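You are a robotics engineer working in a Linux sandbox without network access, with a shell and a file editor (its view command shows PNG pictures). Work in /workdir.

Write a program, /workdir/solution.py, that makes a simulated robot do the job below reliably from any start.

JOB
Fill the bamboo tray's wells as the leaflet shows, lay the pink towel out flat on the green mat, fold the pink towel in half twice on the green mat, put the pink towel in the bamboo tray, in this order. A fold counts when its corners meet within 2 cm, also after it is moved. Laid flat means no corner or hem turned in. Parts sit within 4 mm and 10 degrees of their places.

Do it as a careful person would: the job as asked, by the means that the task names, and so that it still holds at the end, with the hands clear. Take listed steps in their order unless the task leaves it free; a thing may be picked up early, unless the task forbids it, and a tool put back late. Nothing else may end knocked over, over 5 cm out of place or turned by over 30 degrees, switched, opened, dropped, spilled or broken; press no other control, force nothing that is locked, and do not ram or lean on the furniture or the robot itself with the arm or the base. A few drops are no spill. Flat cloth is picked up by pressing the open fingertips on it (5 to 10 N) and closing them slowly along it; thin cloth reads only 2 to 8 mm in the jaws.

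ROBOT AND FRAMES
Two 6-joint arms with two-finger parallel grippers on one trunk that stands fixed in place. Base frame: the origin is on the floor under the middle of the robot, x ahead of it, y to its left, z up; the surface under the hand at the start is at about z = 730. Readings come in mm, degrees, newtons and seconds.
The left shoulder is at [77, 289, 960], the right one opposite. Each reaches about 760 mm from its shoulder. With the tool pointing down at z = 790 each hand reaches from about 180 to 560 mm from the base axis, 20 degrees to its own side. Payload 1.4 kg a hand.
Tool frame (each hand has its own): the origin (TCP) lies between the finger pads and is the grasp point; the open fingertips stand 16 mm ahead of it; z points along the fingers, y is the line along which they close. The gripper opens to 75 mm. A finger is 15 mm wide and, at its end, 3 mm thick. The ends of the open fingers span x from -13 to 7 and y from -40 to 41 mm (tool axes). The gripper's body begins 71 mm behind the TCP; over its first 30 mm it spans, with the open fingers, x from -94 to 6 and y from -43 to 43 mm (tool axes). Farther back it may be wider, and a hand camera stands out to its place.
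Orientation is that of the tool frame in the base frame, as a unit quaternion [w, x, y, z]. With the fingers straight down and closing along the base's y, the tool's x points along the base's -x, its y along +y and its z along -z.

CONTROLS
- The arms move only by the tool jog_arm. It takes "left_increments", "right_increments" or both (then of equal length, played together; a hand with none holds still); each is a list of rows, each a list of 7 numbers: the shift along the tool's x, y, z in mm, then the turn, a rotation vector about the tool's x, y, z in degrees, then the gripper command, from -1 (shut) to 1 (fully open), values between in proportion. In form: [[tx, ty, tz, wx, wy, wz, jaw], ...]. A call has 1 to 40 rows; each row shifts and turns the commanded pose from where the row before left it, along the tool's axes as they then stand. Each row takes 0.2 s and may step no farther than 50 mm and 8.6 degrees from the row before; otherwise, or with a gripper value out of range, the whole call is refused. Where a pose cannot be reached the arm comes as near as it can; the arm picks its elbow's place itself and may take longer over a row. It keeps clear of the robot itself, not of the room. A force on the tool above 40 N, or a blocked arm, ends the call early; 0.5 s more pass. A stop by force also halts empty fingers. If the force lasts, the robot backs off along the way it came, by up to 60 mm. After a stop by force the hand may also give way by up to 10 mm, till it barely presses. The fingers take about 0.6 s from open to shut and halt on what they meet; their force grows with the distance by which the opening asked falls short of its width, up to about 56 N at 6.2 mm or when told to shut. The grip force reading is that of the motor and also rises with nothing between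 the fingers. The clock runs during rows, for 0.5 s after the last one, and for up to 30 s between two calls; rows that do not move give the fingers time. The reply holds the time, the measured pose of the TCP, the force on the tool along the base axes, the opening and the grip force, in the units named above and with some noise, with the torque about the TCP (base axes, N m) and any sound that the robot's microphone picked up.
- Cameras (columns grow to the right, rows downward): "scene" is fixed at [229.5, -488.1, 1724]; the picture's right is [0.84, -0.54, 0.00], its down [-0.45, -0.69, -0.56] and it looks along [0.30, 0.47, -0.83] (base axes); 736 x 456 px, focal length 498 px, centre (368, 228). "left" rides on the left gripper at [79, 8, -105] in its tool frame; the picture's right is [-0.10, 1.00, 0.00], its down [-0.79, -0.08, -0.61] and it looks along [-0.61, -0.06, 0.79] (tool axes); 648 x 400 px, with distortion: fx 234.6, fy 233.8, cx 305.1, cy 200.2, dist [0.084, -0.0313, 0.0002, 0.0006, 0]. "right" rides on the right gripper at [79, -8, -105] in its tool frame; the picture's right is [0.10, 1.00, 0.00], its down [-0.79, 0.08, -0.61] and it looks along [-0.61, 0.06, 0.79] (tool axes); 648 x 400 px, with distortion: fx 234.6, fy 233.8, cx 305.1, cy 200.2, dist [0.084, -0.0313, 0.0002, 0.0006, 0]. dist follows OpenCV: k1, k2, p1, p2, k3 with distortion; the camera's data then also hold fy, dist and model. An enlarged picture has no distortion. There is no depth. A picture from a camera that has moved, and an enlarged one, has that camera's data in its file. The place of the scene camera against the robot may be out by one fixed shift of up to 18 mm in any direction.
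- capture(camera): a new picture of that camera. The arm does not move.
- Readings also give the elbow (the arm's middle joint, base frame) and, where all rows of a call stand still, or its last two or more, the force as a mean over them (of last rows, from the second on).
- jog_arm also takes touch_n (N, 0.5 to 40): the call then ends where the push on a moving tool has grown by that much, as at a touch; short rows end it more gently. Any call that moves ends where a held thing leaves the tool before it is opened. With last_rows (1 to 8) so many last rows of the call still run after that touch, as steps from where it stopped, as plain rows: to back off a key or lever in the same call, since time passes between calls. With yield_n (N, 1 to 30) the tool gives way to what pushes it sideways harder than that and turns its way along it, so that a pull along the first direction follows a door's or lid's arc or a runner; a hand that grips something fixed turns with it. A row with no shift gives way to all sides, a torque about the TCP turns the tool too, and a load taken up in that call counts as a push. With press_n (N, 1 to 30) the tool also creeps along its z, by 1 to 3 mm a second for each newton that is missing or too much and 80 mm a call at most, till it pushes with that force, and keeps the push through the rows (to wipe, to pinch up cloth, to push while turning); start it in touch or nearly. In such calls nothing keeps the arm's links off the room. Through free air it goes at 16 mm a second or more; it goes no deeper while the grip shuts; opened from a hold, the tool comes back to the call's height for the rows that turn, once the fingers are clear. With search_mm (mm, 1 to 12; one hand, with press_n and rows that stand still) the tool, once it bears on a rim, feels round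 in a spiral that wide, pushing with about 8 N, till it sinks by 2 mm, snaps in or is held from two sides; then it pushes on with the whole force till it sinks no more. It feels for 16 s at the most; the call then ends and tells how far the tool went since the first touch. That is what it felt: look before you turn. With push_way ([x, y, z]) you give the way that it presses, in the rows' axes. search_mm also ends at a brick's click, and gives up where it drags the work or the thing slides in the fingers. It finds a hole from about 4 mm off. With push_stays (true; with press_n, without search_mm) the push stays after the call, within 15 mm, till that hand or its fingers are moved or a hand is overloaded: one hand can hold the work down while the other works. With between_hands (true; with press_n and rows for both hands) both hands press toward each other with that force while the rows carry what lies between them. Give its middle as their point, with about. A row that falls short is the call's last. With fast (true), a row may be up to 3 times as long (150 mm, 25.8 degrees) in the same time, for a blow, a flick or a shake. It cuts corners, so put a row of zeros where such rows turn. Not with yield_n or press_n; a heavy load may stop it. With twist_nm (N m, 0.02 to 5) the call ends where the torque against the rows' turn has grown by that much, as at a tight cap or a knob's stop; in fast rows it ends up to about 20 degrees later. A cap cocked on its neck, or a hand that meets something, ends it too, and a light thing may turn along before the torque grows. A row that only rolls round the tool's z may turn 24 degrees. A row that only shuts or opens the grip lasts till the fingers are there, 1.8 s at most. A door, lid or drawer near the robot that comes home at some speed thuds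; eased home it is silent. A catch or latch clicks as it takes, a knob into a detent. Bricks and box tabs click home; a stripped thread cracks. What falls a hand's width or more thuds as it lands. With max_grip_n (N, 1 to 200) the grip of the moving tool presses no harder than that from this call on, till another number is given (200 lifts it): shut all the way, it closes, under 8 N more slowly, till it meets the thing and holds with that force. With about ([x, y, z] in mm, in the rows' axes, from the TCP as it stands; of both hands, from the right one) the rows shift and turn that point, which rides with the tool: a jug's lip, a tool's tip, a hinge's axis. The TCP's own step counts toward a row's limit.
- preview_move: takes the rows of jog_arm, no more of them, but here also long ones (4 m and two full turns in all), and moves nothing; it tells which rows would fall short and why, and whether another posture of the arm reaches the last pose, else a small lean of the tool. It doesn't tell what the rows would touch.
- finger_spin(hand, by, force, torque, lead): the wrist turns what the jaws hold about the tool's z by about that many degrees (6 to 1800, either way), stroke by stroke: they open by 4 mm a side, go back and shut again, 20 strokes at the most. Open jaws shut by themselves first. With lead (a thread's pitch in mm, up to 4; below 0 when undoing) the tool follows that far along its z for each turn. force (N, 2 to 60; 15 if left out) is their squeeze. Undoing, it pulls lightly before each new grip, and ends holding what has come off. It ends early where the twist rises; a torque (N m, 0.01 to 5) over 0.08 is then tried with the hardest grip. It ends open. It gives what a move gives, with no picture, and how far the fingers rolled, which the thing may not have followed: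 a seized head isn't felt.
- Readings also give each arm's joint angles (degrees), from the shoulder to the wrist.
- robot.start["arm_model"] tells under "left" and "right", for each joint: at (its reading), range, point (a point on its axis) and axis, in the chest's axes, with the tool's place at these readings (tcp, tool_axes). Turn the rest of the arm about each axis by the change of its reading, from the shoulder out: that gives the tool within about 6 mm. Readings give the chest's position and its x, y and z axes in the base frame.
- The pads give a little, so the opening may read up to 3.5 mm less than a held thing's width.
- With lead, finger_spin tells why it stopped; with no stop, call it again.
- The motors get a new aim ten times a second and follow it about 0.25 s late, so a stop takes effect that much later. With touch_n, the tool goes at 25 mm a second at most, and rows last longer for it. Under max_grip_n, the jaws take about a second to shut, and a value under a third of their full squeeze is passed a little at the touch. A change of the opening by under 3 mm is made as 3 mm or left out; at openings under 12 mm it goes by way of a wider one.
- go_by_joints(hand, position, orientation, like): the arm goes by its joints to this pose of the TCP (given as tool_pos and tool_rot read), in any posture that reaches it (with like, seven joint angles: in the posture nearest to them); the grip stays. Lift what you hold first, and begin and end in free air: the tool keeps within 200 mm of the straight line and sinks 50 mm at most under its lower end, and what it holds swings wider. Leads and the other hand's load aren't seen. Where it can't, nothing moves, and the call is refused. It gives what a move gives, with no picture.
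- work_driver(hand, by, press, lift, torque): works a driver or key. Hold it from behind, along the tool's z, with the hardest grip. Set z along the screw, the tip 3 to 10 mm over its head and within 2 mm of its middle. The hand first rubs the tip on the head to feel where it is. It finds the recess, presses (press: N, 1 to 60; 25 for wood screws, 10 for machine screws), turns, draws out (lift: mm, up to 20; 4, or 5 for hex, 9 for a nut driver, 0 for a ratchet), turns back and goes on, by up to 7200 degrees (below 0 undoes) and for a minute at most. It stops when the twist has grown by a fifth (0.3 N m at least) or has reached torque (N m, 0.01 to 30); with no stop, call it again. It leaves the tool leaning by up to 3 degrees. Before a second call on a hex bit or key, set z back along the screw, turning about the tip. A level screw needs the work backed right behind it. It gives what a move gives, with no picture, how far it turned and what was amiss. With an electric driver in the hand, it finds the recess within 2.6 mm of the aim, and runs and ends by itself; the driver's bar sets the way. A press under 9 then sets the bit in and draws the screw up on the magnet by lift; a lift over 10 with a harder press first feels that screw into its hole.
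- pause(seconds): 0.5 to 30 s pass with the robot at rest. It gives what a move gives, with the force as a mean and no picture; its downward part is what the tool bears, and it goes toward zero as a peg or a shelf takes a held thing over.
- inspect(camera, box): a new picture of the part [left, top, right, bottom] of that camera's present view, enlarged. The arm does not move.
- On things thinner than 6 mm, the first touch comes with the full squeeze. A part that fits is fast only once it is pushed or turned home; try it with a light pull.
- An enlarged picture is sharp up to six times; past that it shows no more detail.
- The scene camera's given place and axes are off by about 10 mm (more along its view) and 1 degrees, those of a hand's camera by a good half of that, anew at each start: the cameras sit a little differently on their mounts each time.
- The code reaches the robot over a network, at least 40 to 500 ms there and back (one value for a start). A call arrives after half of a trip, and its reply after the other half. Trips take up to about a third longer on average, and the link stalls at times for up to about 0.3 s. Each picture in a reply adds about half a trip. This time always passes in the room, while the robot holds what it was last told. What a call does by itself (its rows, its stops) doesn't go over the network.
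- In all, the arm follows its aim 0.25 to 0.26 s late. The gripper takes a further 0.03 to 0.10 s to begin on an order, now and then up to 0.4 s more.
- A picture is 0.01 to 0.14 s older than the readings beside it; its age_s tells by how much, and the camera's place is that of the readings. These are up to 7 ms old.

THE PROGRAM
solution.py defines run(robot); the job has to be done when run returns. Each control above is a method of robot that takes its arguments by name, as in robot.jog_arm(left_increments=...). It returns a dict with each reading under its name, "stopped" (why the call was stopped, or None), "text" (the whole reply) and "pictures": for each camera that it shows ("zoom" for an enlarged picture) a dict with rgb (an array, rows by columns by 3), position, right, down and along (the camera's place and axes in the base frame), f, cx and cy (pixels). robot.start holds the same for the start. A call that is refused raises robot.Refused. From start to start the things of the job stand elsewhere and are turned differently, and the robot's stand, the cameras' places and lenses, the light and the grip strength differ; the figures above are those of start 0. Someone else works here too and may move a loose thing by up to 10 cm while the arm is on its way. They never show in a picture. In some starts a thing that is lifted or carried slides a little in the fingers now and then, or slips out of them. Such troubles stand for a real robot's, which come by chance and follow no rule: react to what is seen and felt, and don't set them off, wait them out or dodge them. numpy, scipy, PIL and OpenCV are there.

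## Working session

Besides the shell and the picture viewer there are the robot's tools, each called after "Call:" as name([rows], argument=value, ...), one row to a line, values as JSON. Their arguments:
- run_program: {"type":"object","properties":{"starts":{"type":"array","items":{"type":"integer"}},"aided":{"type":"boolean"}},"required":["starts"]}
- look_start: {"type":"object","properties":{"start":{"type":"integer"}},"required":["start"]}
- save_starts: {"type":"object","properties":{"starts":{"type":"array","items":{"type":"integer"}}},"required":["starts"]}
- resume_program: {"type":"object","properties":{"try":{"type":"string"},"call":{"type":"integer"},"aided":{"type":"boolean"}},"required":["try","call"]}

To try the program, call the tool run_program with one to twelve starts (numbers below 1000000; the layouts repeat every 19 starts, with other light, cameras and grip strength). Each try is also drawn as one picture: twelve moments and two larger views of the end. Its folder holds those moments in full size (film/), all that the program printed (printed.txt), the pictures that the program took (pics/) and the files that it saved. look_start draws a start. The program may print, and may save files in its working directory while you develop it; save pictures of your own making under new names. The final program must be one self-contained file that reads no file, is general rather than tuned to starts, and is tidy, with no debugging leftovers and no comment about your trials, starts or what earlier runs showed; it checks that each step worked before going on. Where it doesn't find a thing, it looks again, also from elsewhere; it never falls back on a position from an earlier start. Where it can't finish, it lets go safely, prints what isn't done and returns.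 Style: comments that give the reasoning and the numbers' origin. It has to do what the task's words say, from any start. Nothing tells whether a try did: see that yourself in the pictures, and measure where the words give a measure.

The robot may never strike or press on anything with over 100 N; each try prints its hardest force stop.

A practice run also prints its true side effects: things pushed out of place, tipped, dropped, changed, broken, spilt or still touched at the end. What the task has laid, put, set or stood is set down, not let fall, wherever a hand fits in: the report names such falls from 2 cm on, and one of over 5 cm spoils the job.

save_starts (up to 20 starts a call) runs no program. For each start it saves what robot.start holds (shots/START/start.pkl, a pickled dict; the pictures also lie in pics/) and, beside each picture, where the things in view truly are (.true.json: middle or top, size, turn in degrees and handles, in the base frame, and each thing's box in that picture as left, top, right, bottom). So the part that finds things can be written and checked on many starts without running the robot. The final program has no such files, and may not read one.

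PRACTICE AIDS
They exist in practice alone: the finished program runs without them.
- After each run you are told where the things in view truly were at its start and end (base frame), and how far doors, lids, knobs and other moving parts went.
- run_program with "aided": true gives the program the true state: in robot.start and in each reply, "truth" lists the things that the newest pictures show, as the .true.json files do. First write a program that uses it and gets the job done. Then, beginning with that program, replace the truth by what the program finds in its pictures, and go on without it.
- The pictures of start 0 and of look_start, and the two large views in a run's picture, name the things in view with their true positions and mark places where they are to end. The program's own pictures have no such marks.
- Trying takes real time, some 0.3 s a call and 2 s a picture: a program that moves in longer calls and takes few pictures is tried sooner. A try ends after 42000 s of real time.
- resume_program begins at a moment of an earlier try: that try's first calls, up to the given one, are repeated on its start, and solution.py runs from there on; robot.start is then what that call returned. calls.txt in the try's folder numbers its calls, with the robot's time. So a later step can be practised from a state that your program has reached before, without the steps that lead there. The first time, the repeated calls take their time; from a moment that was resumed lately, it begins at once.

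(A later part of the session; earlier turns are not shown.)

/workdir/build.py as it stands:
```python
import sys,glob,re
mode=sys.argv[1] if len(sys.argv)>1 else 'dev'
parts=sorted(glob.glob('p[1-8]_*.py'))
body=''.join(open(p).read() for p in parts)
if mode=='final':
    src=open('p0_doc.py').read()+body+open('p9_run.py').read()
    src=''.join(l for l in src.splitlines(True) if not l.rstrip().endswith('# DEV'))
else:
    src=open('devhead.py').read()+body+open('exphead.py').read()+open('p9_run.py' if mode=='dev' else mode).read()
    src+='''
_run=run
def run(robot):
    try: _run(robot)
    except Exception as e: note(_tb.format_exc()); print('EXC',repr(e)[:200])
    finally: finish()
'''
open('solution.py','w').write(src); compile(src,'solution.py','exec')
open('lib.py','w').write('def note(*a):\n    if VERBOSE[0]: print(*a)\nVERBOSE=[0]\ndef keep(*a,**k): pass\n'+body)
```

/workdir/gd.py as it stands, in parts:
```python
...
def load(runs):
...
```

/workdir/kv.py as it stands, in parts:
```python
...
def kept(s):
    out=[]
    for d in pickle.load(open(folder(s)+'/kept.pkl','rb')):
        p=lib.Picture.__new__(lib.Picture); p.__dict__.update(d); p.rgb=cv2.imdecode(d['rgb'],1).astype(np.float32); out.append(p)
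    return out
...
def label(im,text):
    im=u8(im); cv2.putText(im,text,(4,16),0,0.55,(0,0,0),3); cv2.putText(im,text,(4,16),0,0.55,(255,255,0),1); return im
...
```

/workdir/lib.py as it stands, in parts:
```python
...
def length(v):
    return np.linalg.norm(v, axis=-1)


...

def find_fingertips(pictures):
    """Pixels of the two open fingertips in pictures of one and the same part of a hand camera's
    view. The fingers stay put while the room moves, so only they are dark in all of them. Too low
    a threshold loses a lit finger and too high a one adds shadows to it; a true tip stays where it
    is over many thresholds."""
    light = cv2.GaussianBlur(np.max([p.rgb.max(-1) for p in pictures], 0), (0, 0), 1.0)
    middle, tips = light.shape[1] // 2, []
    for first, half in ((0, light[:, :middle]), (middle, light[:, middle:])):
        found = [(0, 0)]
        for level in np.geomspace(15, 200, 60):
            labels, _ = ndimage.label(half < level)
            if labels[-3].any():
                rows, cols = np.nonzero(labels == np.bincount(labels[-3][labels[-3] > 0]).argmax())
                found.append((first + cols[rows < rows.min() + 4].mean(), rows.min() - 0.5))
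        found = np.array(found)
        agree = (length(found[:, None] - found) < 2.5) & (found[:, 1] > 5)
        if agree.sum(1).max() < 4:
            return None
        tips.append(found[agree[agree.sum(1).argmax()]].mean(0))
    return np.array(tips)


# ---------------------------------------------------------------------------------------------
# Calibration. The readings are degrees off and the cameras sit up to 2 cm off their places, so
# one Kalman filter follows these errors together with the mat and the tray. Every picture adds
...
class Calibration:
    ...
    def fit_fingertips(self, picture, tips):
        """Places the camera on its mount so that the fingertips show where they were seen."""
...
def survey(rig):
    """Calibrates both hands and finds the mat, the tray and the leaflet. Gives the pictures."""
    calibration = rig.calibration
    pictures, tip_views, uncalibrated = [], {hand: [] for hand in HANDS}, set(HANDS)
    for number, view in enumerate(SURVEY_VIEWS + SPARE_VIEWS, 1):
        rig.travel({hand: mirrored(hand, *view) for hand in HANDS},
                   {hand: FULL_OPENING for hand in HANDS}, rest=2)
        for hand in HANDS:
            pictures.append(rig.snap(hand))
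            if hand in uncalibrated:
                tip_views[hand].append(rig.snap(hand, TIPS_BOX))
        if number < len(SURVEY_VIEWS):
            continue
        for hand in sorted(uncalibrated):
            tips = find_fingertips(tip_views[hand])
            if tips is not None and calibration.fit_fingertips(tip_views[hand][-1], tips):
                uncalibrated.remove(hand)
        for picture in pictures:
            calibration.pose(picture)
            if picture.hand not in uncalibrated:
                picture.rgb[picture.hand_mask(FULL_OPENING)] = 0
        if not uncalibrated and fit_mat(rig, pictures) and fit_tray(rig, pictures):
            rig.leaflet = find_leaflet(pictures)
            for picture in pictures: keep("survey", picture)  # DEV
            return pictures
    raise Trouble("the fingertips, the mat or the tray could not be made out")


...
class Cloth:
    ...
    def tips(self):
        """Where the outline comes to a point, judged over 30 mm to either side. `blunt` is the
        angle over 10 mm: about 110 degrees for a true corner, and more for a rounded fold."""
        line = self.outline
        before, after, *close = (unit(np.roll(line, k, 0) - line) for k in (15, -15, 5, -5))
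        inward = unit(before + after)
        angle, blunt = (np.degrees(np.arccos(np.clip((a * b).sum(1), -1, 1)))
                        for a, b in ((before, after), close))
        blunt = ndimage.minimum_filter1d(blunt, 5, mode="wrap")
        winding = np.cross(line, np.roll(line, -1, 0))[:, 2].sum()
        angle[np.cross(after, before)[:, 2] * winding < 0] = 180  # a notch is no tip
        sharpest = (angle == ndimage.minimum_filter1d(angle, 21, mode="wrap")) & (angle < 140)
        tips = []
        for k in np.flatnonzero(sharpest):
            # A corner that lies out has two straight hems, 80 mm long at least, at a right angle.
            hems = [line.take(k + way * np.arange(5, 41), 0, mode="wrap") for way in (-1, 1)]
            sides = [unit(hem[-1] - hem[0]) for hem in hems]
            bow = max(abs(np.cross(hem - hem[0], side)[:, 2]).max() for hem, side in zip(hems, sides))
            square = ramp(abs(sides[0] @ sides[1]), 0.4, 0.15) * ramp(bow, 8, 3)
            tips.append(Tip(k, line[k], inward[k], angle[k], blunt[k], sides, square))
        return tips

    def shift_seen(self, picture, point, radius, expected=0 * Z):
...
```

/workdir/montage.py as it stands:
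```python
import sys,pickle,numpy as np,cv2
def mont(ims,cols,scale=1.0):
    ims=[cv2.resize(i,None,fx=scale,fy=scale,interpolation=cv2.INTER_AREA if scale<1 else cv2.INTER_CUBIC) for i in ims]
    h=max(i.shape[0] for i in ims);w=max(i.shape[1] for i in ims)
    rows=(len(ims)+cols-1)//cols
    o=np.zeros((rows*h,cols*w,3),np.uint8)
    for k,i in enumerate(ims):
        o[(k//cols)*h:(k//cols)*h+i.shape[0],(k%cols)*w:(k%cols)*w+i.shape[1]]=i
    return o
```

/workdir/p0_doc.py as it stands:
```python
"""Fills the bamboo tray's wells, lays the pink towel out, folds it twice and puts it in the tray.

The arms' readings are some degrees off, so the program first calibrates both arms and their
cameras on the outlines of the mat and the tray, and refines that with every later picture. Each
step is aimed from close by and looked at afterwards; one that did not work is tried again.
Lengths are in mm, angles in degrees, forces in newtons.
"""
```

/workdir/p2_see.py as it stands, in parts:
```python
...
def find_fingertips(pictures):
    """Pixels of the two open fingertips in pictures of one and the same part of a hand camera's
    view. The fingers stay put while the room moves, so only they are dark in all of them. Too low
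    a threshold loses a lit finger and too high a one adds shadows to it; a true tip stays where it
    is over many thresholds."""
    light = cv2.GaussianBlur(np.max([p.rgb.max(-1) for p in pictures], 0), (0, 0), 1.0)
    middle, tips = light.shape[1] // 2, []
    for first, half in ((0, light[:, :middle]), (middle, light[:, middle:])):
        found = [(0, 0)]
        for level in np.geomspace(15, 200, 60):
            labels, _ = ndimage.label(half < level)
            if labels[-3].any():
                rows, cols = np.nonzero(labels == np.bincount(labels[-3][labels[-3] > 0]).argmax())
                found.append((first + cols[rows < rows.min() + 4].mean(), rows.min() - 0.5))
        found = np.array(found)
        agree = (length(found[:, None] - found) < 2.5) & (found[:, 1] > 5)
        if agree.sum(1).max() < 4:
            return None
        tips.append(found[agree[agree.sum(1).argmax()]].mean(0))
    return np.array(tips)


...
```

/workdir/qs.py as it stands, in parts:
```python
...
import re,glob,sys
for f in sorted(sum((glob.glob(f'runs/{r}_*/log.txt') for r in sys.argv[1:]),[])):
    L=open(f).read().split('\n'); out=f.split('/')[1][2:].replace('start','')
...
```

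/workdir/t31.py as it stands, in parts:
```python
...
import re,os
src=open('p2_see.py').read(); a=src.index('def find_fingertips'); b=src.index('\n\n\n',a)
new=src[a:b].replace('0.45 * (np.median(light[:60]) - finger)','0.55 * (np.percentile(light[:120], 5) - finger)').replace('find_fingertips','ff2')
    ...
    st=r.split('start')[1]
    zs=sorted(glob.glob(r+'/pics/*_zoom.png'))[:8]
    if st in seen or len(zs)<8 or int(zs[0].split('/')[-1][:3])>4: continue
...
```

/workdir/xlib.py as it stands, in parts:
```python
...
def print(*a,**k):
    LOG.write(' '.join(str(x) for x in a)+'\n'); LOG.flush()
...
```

View /workdir/v/a.png

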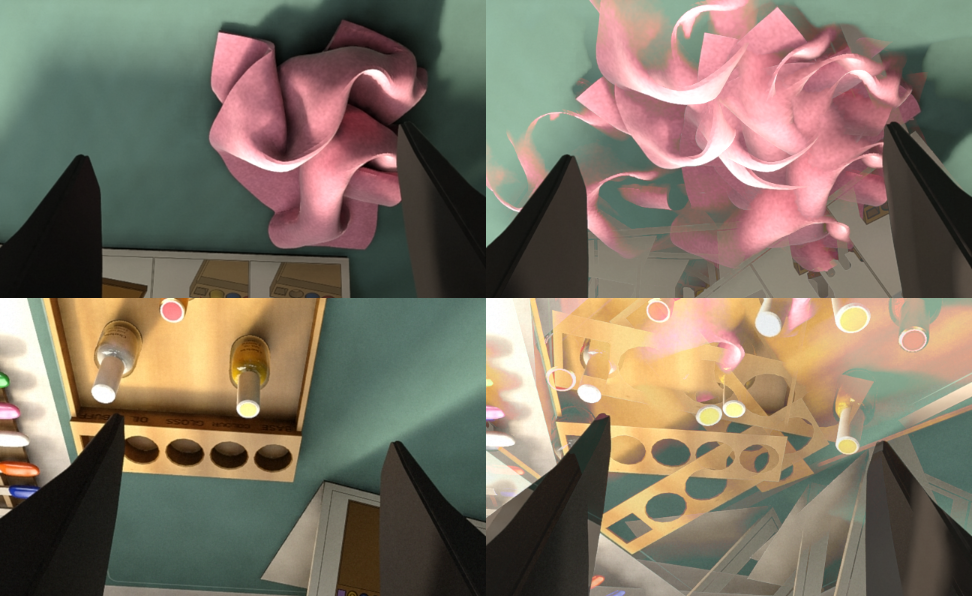

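```bash
cd /workdir && cp p2_see.py p2_111.txt && python3 - <<'E'
s=open('p2_see.py').read()
def rep(a,b,n=1):
    global s
    assert s.count(a)==n,(a,s.count(a)); s=s.replace(a,b)
rep('''    a threshold loses a lit finger and too high a one adds shadows to it; a true tip stays where it
    is over many thresholds."""''','''    a threshold loses a lit finger and too high a one adds shadows to it; a true tip stays where it
    is over many thresholds. Gives the possible pairs, the steadiest first."""''')
rep('''        agree = (length(found[:, None] - found) < 2.5) & (found[:, 1] > 5)
        if agree.sum(1).max() < 4:
            return None
        tips.append(found[agree[agree.sum(1).argmax()]].mean(0))
    return np.array(tips)
''','''        agree = (length(found[:, None] - found) < 2.5) & (found[:, 1] > 5)
        tips.append([])
        while agree.sum(1).max() >= 4:
            same = agree[agree.sum(1).argmax()].copy()
            tips[-1].append((same.sum(), found[same].mean(0)))
            agree[:, same] = False
    pairs = sorted(itertools.product(*tips), key=lambda pair: -pair[0][0] * pair[1][0])
    return [np.array([first, second]) for (_, first), (_, second) in pairs]
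''')
open('p2_see.py','w').write(s)
s=open('p3_move.py').read()
rep('''            tips = find_fingertips(tip_views[hand])
            if tips is not None and calibration.fit_fingertips(tip_views[hand][-1], tips):
''','''            if any(calibration.fit_fingertips(tip_views[hand][-1], tips) for tips in find_fingertips(tip_views[hand])):
''')
open('p3_move.py','w').write(s)
E
python3 build.py exp_full.py && cat > t109.py <<'E'
import glob,cv2,numpy as np,json,sys
import lib
from lib import *
np.set_printoptions(suppress=True,precision=0,linewidth=200)
src=open('p2_see.py').read(); a=src.index('def find_fingertips'); b=src.index('# ----',a)
code=src[a:b].replace("    pairs = sorted(","    return tips\n    pairs = sorted(")
g=dict(vars(lib)); exec(code,g); ff=g['find_fingertips']
class P: pass
n=0
for d in sorted(sum((glob.glob(f'runs/{r}_*') for r in sys.argv[1:]),[])):
    F=sorted(glob.glob(d+'/pics/*_zoom.png'))[:8]
    if len(F)<8: continue
    for h in(0,1):
        ps=[]
        for f in F[h::2]: p=P(); p.rgb=cv2.imread(f)[...,::-1].astype(np.float32); ps.append(p)
        T=ff(ps); n+=1
        if any(len(t)==0 or t[0][0]<8 or any(c[0]>0.6*t[0][0] and length(c[1]-t[0][1])>5 for c in t[1:]) for t in T): print(d[5:],h,[[(int(c),*map(int,x)) for c,x in t] for t in T])
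print(n)
E
python3 t109.py 104 105 106 108 109 110 111
```

```text
109_start157 1 [[(12, 105, 178), (9, 88, 148)], [(19, 503, 213), (8, 507, 216)]]
111_start181 0 [[(39, 107, 206)], [(4, 572, 63), (4, 575, 60)]]
168
```

```bash
cd /workdir && cat > t110.py <<'E'
import glob,cv2,numpy as np,json,sys,itertools
from scipy import ndimage
from lib import length
def ff(ps,k):
    light = cv2.GaussianBlur(np.max([p.max(-1)+k*np.ptp(p,axis=-1) for p in ps], 0), (0, 0), 1.0)
    middle, tips = light.shape[1] // 2, []
    for first, half in ((0, light[:, :middle]), (middle, light[:, middle:])):
        found = [(0, 0)]
        for level in np.geomspace(15, 200, 60):
            labels, _ = ndimage.label(half < level)
            if labels[-3].any():
                rows, cols = np.nonzero(labels == np.bincount(labels[-3][labels[-3] > 0]).argmax())
                found.append((first + cols[rows < rows.min() + 4].mean(), rows.min() - 0.5))
        found = np.array(found)
        agree = (length(found[:, None] - found) < 2.5) & (found[:, 1] > 5)
        tips.append([])
        while agree.sum(1).max() >= 3:
            same = agree[agree.sum(1).argmax()].copy()
            tips[-1].append((same.sum(), found[same].mean(0)))
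            agree[:, same] = False
    return tips
def job(d):
    F=sorted(glob.glob(d+'/pics/*_zoom.png'))[:8]; out=[]
    if len(F)<8: return out
    for h in(0,1):
        ps=[cv2.imread(f)[...,::-1].astype(np.float32) for f in F[h::2]]
        out.append((d[5:],h,{k:ff(ps,k) for k in(0,1,2)}))
    return out
if __name__=='__main__':
    from multiprocessing import Pool
    R=sum(Pool(6).map(job,sorted(sum((glob.glob(f'runs/{r}_*') for r in sys.argv[1:]),[]))),[])
    for k in(0,1,2):
        c=[t[0][0] if t else 0 for _,_,T in R for t in T[k]]; print(k,np.percentile(c,[0,1,5,25,50]))
        if k:
            dd=np.array([T[k][s][0][1]-T[0][s][0][1] for _,_,T in R for s in(0,1) if T[k][s] and T[0][s]]); print('  median diff',np.median(dd,0).round(2),'p90',np.percentile(length(dd),[50,90,98]).round(1))
    for d,h,T in R:
        for s in(0,1):
            if any(not T[k][s] for k in T) or max(length(T[k][s][0][1]-T[0][s][0][1]) for k in(1,2))>4: print(d,h,s,*[[(int(c),*map(int,x)) for c,x in T[k][s][:3]] for k in T],sep=' | ')
E
python3 t110.py 095 101 104 105 106 108 109 110 111; python3 - <<'E'
import glob,cv2,numpy as np
F=sorted(glob.glob('/workdir/runs/111_start181/pics/*_zoom.png'))[:8:2]
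for f in F:
    im=cv2.imread(f)[...,::-1]; print([im[y,x].tolist() for x,y in((541,172),(545,190),(545,155),(555,160),(560,120))])
E
```

```text
0 [ 4. 12. 20. 30. 35.]
1 [ 4. 16. 23. 31. 36.]
  median diff [-0.03  0.17] p90 [0.2 0.6 0.8]
2 [ 0.   15.24 22.   29.   36.  ]
  median diff [-0.05  0.33] p90 [0.4 1.  1.3]
111_start171 | 0 | 1 | [(10, 526, 136)] | [(4, 526, 137)] | []
111_start181 | 0 | 1 | [(4, 572, 63), (4, 575, 60), (3, 569, 70)] | [(4, 545, 162), (4, 591, 105), (4, 571, 63)] | [(6, 545, 162), (4, 549, 162), (4, 592, 103)]
[[15, 17, 14], [60, 53, 48], [18, 22, 19], [22, 28, 24], [122, 76, 79]]
[[14, 14, 11], [28, 26, 23], [141, 85, 97], [138, 83, 94], [129, 81, 91]]
[[19, 22, 18], [38, 33, 30], [79, 69, 64], [35, 17, 18], [18, 23, 20]]
[[20, 22, 19], [51, 46, 41], [112, 70, 73], [80, 64, 62], [56, 34, 35]]
```

```bash
cd /workdir && python3 - <<'E'
import glob,cv2,numpy as np
F=sorted(glob.glob('/workdir/runs/111_start181/pics/*_zoom.png')); S=[cv2.imread(F[k]) for k in(0,2,4,6,8,9)]
g=lambda x:np.uint8(255*(x/255.)**0.5)
T=[g(x[:,324:]) for x in S+[np.max(S[:4],0),np.max(S,0)]]
cv2.imwrite('v/a.png',cv2.resize(np.vstack([np.hstack(T[:4]),np.hstack(T[4:])]),None,fx=.8,fy=.8))
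E
```

```text
(no output)
```

View /workdir/v/a.png

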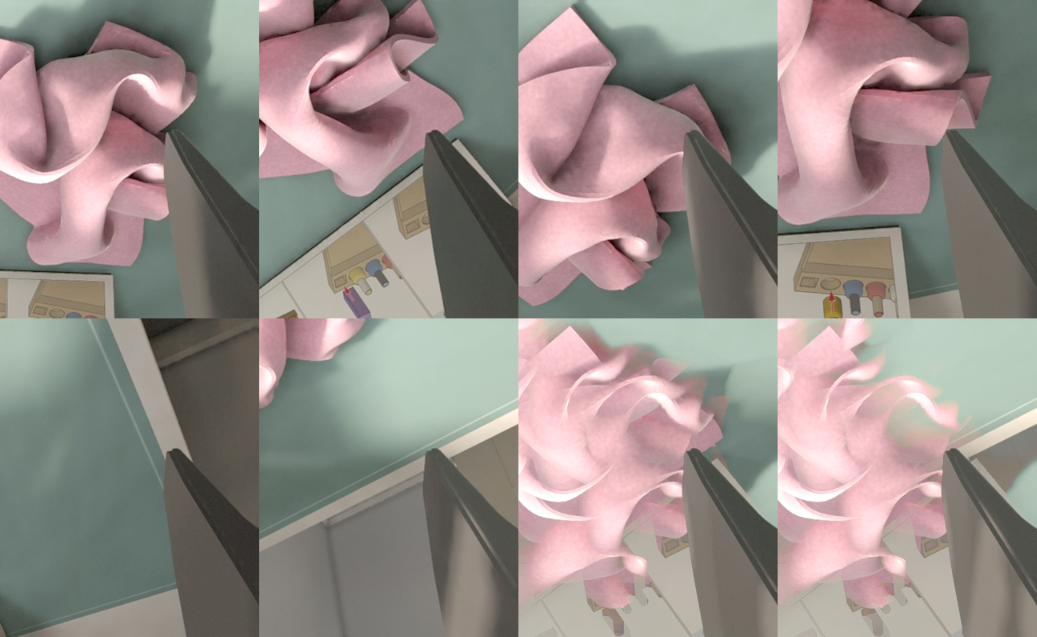

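```bash
cd /workdir && python3 - <<'E'
s=open('t110.py').read()
s=s.replace("np.max([p.max(-1)+k*np.ptp(p,axis=-1) for p in ps], 0)","[np.max,np.mean,np.mean,lambda x,a:np.sqrt(np.mean(np.square(x),a))][k]([p.max(-1)+(k==2)*np.ptp(p,axis=-1) for p in ps], 0)").replace("(0,1,2)","(0,1,2,3)").replace("for k in(1,2))>4","for k in(1,2,3))>3").replace("geomspace(15, 200, 60)","geomspace(12, 200, 65)")
open('t111.py','w').write(s)
E
python3 t111.py 073 074 082 093 095 101 102 104 105 106 108 109 110 111 | cut -c1-260
```

```text
0 [ 4.   12.03 20.   30.   34.5 ]
1 [ 7.   16.03 22.   32.   37.  ]
  median diff [-0.01  0.07] p90 [0.2 0.5 0.7]
2 [10.   17.09 25.   34.   39.  ]
  median diff [-0.03  0.19] p90 [0.3 0.6 0.8]
3 [ 6.   16.03 23.   32.   37.  ]
  median diff [-0.01  0.05] p90 [0.2 0.4 0.5]
111_start181 | 0 | 1 | [(4, 574, 61), (3, 569, 70), (3, 569, 64)] | [(9, 543, 162), (4, 569, 63)] | [(10, 543, 162), (3, 569, 62)] | [(6, 543, 162), (4, 571, 62), (3, 569, 66)]
```

```bash
cd /workdir && python3 - <<'E'
s=open('p2_see.py').read()
def rep(a,b,n=1):
    global s
    assert s.count(a)==n,(a,s.count(a)); s=s.replace(a,b)
rep("np.max([p.rgb.max(-1) for p in pictures], 0), (0, 0), 1.0)","np.mean([p.rgb.max(-1) + np.ptp(p.rgb, axis=-1) for p in pictures], 0), (0, 0), 1.0)")
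rep("np.geomspace(15, 200, 60)","np.geomspace(12, 200, 65)")
rep("so only they are dark in all of them. Too low\n    a threshold","so only they are dark and grey in all of them.\n    Too low a threshold")
open('p2_see.py','w').write(s)
E
grep -n "class Picture" -A14 p*.py | cut -d- -f3- | head -20; grep -v "  jog" runs/111_start185/log.txt | tail -22 | cut -c1-230; python3 - <<'E'
import pickle
K=pickle.load(open('/workdir/runs/111_start185/kept.pkl','rb')); print([(i,k['tag'],k['n']) for i,k in enumerate(K)][-9:])
E
cat kv.py
```

```text
p2_see.py:13:class Picture:
    """A picture, with the best known place and axes (right, down, along) of its camera."""

    def __init__(self, data, hand=None):
        self.rgb = cv2.GaussianBlur(np.asarray(data["rgb"], np.float32), (0, 0), 0.6)
        self.focal = vec(data["f"], data.get("fy", data["f"]))
        self.centre = vec(data["cx"], data["cy"])
        self.dist = data.get("dist")
        u, _, vt = np.linalg.svd(np.stack([data["right"], data["down"], data["along"]], 1))
        self.place, self.axes = vec(*data["position"]), u @ vt
        self.hand = hand
        self.size = vec(self.rgb.shape[1], self.rgb.shape[0])

    def project(self, points):
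        """Pixels of the points; what is behind or far beside the camera lands off the picture."""
#479 891s Q seen (0, 0, 3) (3, -6, 11) (1, -8, 16) (-11, -4, 24) max 14
#481 894s observe 1 [ 47 108   0] 180 9.1
#481 894s PUT 0.0 -134.3 -2.9
#482 898s Q before (0, 0, 3) (3, -6, 11) (1, -8, 16) (-11, -4, 24) max 14
#484 903s observe 1 [26 45  0] 71 1.3
#484 903s shift [1 1] 0.3 0.6
#489 911s PINCH right pressed [-1.5  1.1  9.4] w 74.6  c2[ 50. -26.   3.] c3[ 55. -17.  24.]
#491 915s PINCH right shut [10.3 16.1 11.4] w 10.9  c2[ 38. -17.  11.] c1[ 45. -20.  18.]
#492 917s VAR lean-3
#494 930s W 9.8
#498 945s Q free (0, 0, 8) (41, -13, 9) (34, -20, 10) (31, -14, 24) max 43
#500 950s observe 1 [ 90 102   0] 214 5.6
#502 956s observe 1 [71 93  0] 194 2.0
#502 956s SHEET 3 area 29 L [208. 212.] W [142. 132.] gaps [8. 8. 5. 3.] wav 4.2 mid [ 379. -176.] dir 3
#502 956s TOWEL seen [[477, -81, 740], [484, -88, 739], [442, -99, 738], [474, -87, 754]] 0.25 top 768.0 sides [9, 43, 37, 15] [39, 18]
#502 956s Q seen (0, 0, 8) (43, -9, 9) (36, -16, 10) (33, -10, 24) max 43
#504 958s observe 1 [ 64 103   0] 190 0.9
#506 961s observe 1 [22 73  0] 95 14.2
#507 961s GAP 9.7 true 43.4 30 right
#507 961s DONE 13 9.7 43.4
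#507 961s INTRAY -72.9 83.9 -123.0 96.3
#508 967s real time 2071.4
[(162, 'look', 484), (163, 'shut', 491), (164, 'free', 498), (165, 'look', 500), (166, 'look', 502), (167, 'cloth', 502), (168, 'look', 504), (169, 'look', 506), (170, 'zT', 507)]
"""kept.pkl viewer: kv.py run [sel] [cols] [width]; sel = tag names or indices (comma list, a:b ranges)"""
import sys,pickle,glob,numpy as np,cv2
import lib
from montage import mont
def folder(s):
    g=sorted(glob.glob('/workdir/runs/*'+s)) if not s[0].isdigit() or '_' not in s else sorted(glob.glob('/workdir/runs/'+s))
    return g[-1]
def kept(s):
    out=[]
    for d in pickle.load(open(folder(s)+'/kept.pkl','rb')):
        p=lib.Picture.__new__(lib.Picture); p.__dict__.update(d); p.rgb=cv2.imdecode(d['rgb'],1).astype(np.float32); out.append(p)
    return out
def u8(a): return np.ascontiguousarray(np.clip(a,0,255).astype(np.uint8))
def save(name,rgb): cv2.imwrite('/workdir/v/'+name+'.png',u8(rgb)[:,:,::-1])
def tr(p,name,key='centre'):
    for t in p.truth or []:
        if t['name']==name and key in t: return np.array(t[key])
def label(im,text):
    im=u8(im); cv2.putText(im,text,(4,16),0,0.55,(0,0,0),3); cv2.putText(im,text,(4,16),0,0.55,(255,255,0),1); return im
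def select(K,sel):
    idx=[]
    for s in sel.split(','):
        if ':' in s: idx+=list(range(len(K)))[slice(*[int(x) if x else None for x in s.split(':')])]
        elif s.lstrip('-').isdigit(): idx.append(int(s)%len(K))
        else: idx+=[i for i,p in enumerate(K) if p.tag.startswith(s)]
    return sorted(set(idx))
if __name__=='__main__':
    K=kept(sys.argv[1])
    if len(sys.argv)<3: print(' '.join(f'{i}:{p.tag}#{p.n}' for i,p in enumerate(K))); sys.exit()
    idx=select(K,sys.argv[2]); cols=int(sys.argv[3]) if len(sys.argv)>3 else 3; w=int(sys.argv[4]) if len(sys.argv)>4 else 500
    save('a',mont([label(cv2.resize(K[i].rgb,None,fx=w/K[i].rgb.shape[1],fy=w/K[i].rgb.shape[1],interpolation=cv2.INTER_AREA),f'{i} {K[i].tag} #{K[i].n}') for i in idx],cols))
```

```bash
cd /workdir && ls -la *.py | head -80 && cat build.py
```

```text
-rw-r--r-- 1 agent agent    785 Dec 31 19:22 build.py
-rw-r--r-- 1 agent agent    450 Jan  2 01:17 cm.py
-rw-r--r-- 1 agent agent   1325 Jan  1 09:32 cv.py
-rw-r--r-- 1 agent agent   1214 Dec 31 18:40 dev.py
-rw-r--r-- 1 agent agent   3594 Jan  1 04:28 devhead.py
-rw-r--r-- 1 agent agent    170 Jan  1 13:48 exp.py
-rw-r--r-- 1 agent agent   2858 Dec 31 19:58 exp_flat1.py
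-rw-r--r-- 1 agent agent   1027 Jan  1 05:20 exp_flip.py
-rw-r--r-- 1 agent agent    592 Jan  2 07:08 exp_fold.py
-rw-r--r-- 1 agent agent   1863 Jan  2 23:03 exp_full.py
-rw-r--r-- 1 agent agent   1344 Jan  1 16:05 exp_hem.py
-rw-r--r-- 1 agent agent   1422 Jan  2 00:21 exp_lay.py
-rw-r--r-- 1 agent agent   1047 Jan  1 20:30 exp_open.py
-rw-r--r-- 1 agent agent   1113 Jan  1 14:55 exp_prev.py
-rw-r--r-- 1 agent agent    523 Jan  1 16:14 exp_put.py
-rw-r--r-- 1 agent agent   2272 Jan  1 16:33 exp_put2.py
-rw-r--r-- 1 agent agent   2225 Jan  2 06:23 exp_samp.py
-rw-r--r-- 1 agent agent   8043 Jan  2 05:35 exphead.py
-rw-r--r-- 1 agent agent   5109 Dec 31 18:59 fit0.py
-rw-r--r-- 1 agent agent   2405 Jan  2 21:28 fl.py
-rw-r--r-- 1 agent agent   1111 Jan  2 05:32 gd.py
-rw-r--r-- 1 agent agent   1756 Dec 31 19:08 kv.py
-rw-r--r-- 1 agent agent 135422 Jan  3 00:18 lib.py
-rw-r--r-- 1 agent agent    452 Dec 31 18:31 montage.py
-rw-r--r-- 1 agent agent    593 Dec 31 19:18 mv.py
-rw-r--r-- 1 agent agent    668 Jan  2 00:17 off.py
-rw-r--r-- 1 agent agent    443 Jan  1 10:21 p0_doc.py
-rw-r--r-- 1 agent agent   5410 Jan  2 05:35 p1_base.py
-rw-r--r-- 1 agent agent  23657 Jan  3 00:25 p2_see.py
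-rw-r--r-- 1 agent agent  21701 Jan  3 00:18 p3_move.py
-rw-r--r-- 1 agent agent  26822 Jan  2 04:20 p4_parts.py
-rw-r--r-- 1 agent agent  15792 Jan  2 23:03 p5_towel.py
-rw-r--r-- 1 agent agent  41997 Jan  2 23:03 p6_cloth.py
-rw-r--r-- 1 agent agent   1294 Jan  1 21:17 p9_run.py
-rw-r--r-- 1 agent agent    723 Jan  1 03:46 ps.py
-rw-r--r-- 1 agent agent   1955 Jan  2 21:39 qs.py
-rw-r--r-- 1 agent agent    525 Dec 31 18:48 show.py
-rw-r--r-- 1 agent agent 121877 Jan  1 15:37 sol_082_dev.py
-rw-r--r-- 1 agent agent 148991 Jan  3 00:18 solution.py
-rw-r--r-- 1 agent agent    666 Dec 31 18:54 t1.py
-rw-r--r-- 1 agent agent    675 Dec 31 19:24 t10.py
-rw-r--r-- 1 agent agent   1652 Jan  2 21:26 t100.py
-rw-r--r-- 1 agent agent    242 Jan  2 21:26 t101.py
-rw-r--r-- 1 agent agent   1678 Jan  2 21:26 t102.py
-rw-r--r-- 1 agent agent   1441 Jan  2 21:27 t103.py
-rw-r--r-- 1 agent agent   1012 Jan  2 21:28 t104.py
-rw-r--r-- 1 agent agent   2207 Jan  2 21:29 t105.py
-rw-r--r-- 1 agent agent   1682 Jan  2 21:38 t106.py
-rw-r--r-- 1 agent agent   2760 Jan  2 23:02 t107.py
-rw-r--r-- 1 agent agent   1444 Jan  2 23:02 t108.py
-rw-r--r-- 1 agent agent    870 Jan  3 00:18 t109.py
-rw-r--r-- 1 agent agent    872 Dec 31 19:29 t11.py
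-rw-r--r-- 1 agent agent   2016 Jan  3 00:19 t110.py
-rw-r--r-- 1 agent agent   2092 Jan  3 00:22 t111.py
-rw-r--r-- 1 agent agent    459 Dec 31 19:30 t12.py
-rw-r--r-- 1 agent agent    908 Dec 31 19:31 t13.py
-rw-r--r-- 1 agent agent    640 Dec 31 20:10 t14.py
-rw-r--r-- 1 agent agent   1381 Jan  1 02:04 t15.py
-rw-r--r-- 1 agent agent   1081 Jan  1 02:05 t16.py
-rw-r--r-- 1 agent agent    756 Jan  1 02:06 t17.py
-rw-r--r-- 1 agent agent   1048 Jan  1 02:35 t18.py
-rw-r--r-- 1 agent agent   1502 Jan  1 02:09 t19.py
-rw-r--r-- 1 agent agent   3715 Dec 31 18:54 t2.py
-rw-r--r-- 1 agent agent   1164 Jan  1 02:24 t20.py
-rw-r--r-- 1 agent agent   1342 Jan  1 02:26 t21.py
-rw-r--r-- 1 agent agent    591 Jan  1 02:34 t22.py
-rw-r--r-- 1 agent agent   1683 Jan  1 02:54 t23.py
-rw-r--r-- 1 agent agent   2395 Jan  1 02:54 t24.py
-rw-r--r-- 1 agent agent    267 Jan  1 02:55 t25.py
-rw-r--r-- 1 agent agent   1398 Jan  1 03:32 t26.py
-rw-r--r-- 1 agent agent   2638 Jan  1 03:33 t27.py
-rw-r--r-- 1 agent agent   1240 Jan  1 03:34 t28.py
-rw-r--r-- 1 agent agent    510 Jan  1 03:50 t29.py
-rw-r--r-- 1 agent agent   2475 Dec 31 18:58 t3.py
-rw-r--r-- 1 agent agent    530 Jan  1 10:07 t30.py
-rw-r--r-- 1 agent agent    899 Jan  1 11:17 t31.py
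-rw-r--r-- 1 agent agent   1271 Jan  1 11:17 t32.py
-rw-r--r-- 1 agent agent   1356 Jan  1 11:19 t33.py
-rw-r--r-- 1 agent agent    965 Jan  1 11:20 t34.py
-rw-r--r-- 1 agent agent    570 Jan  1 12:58 t35.py
import sys,glob,re
mode=sys.argv[1] if len(sys.argv)>1 else 'dev'
parts=sorted(glob.glob('p[1-8]_*.py'))
body=''.join(open(p).read() for p in parts)
if mode=='final':
    src=open('p0_doc.py').read()+body+open('p9_run.py').read()
    src=''.join(l for l in src.splitlines(True) if not l.rstrip().endswith('# DEV'))
else:
    src=open('devhead.py').read()+body+open('exphead.py').read()+open('p9_run.py' if mode=='dev' else mode).read()
    src+='''
_run=run
def run(robot):
    try: _run(robot)
    except Exception as e: note(_tb.format_exc()); print('EXC',repr(e)[:200])
    finally: finish()
'''
open('solution.py','w').write(src); compile(src,'solution.py','exec')
open('lib.py','w').write('def note(*a):\n    if VERBOSE[0]: print(*a)\nVERBOSE=[0]\ndef keep(*a,**k): pass\n'+body)
```

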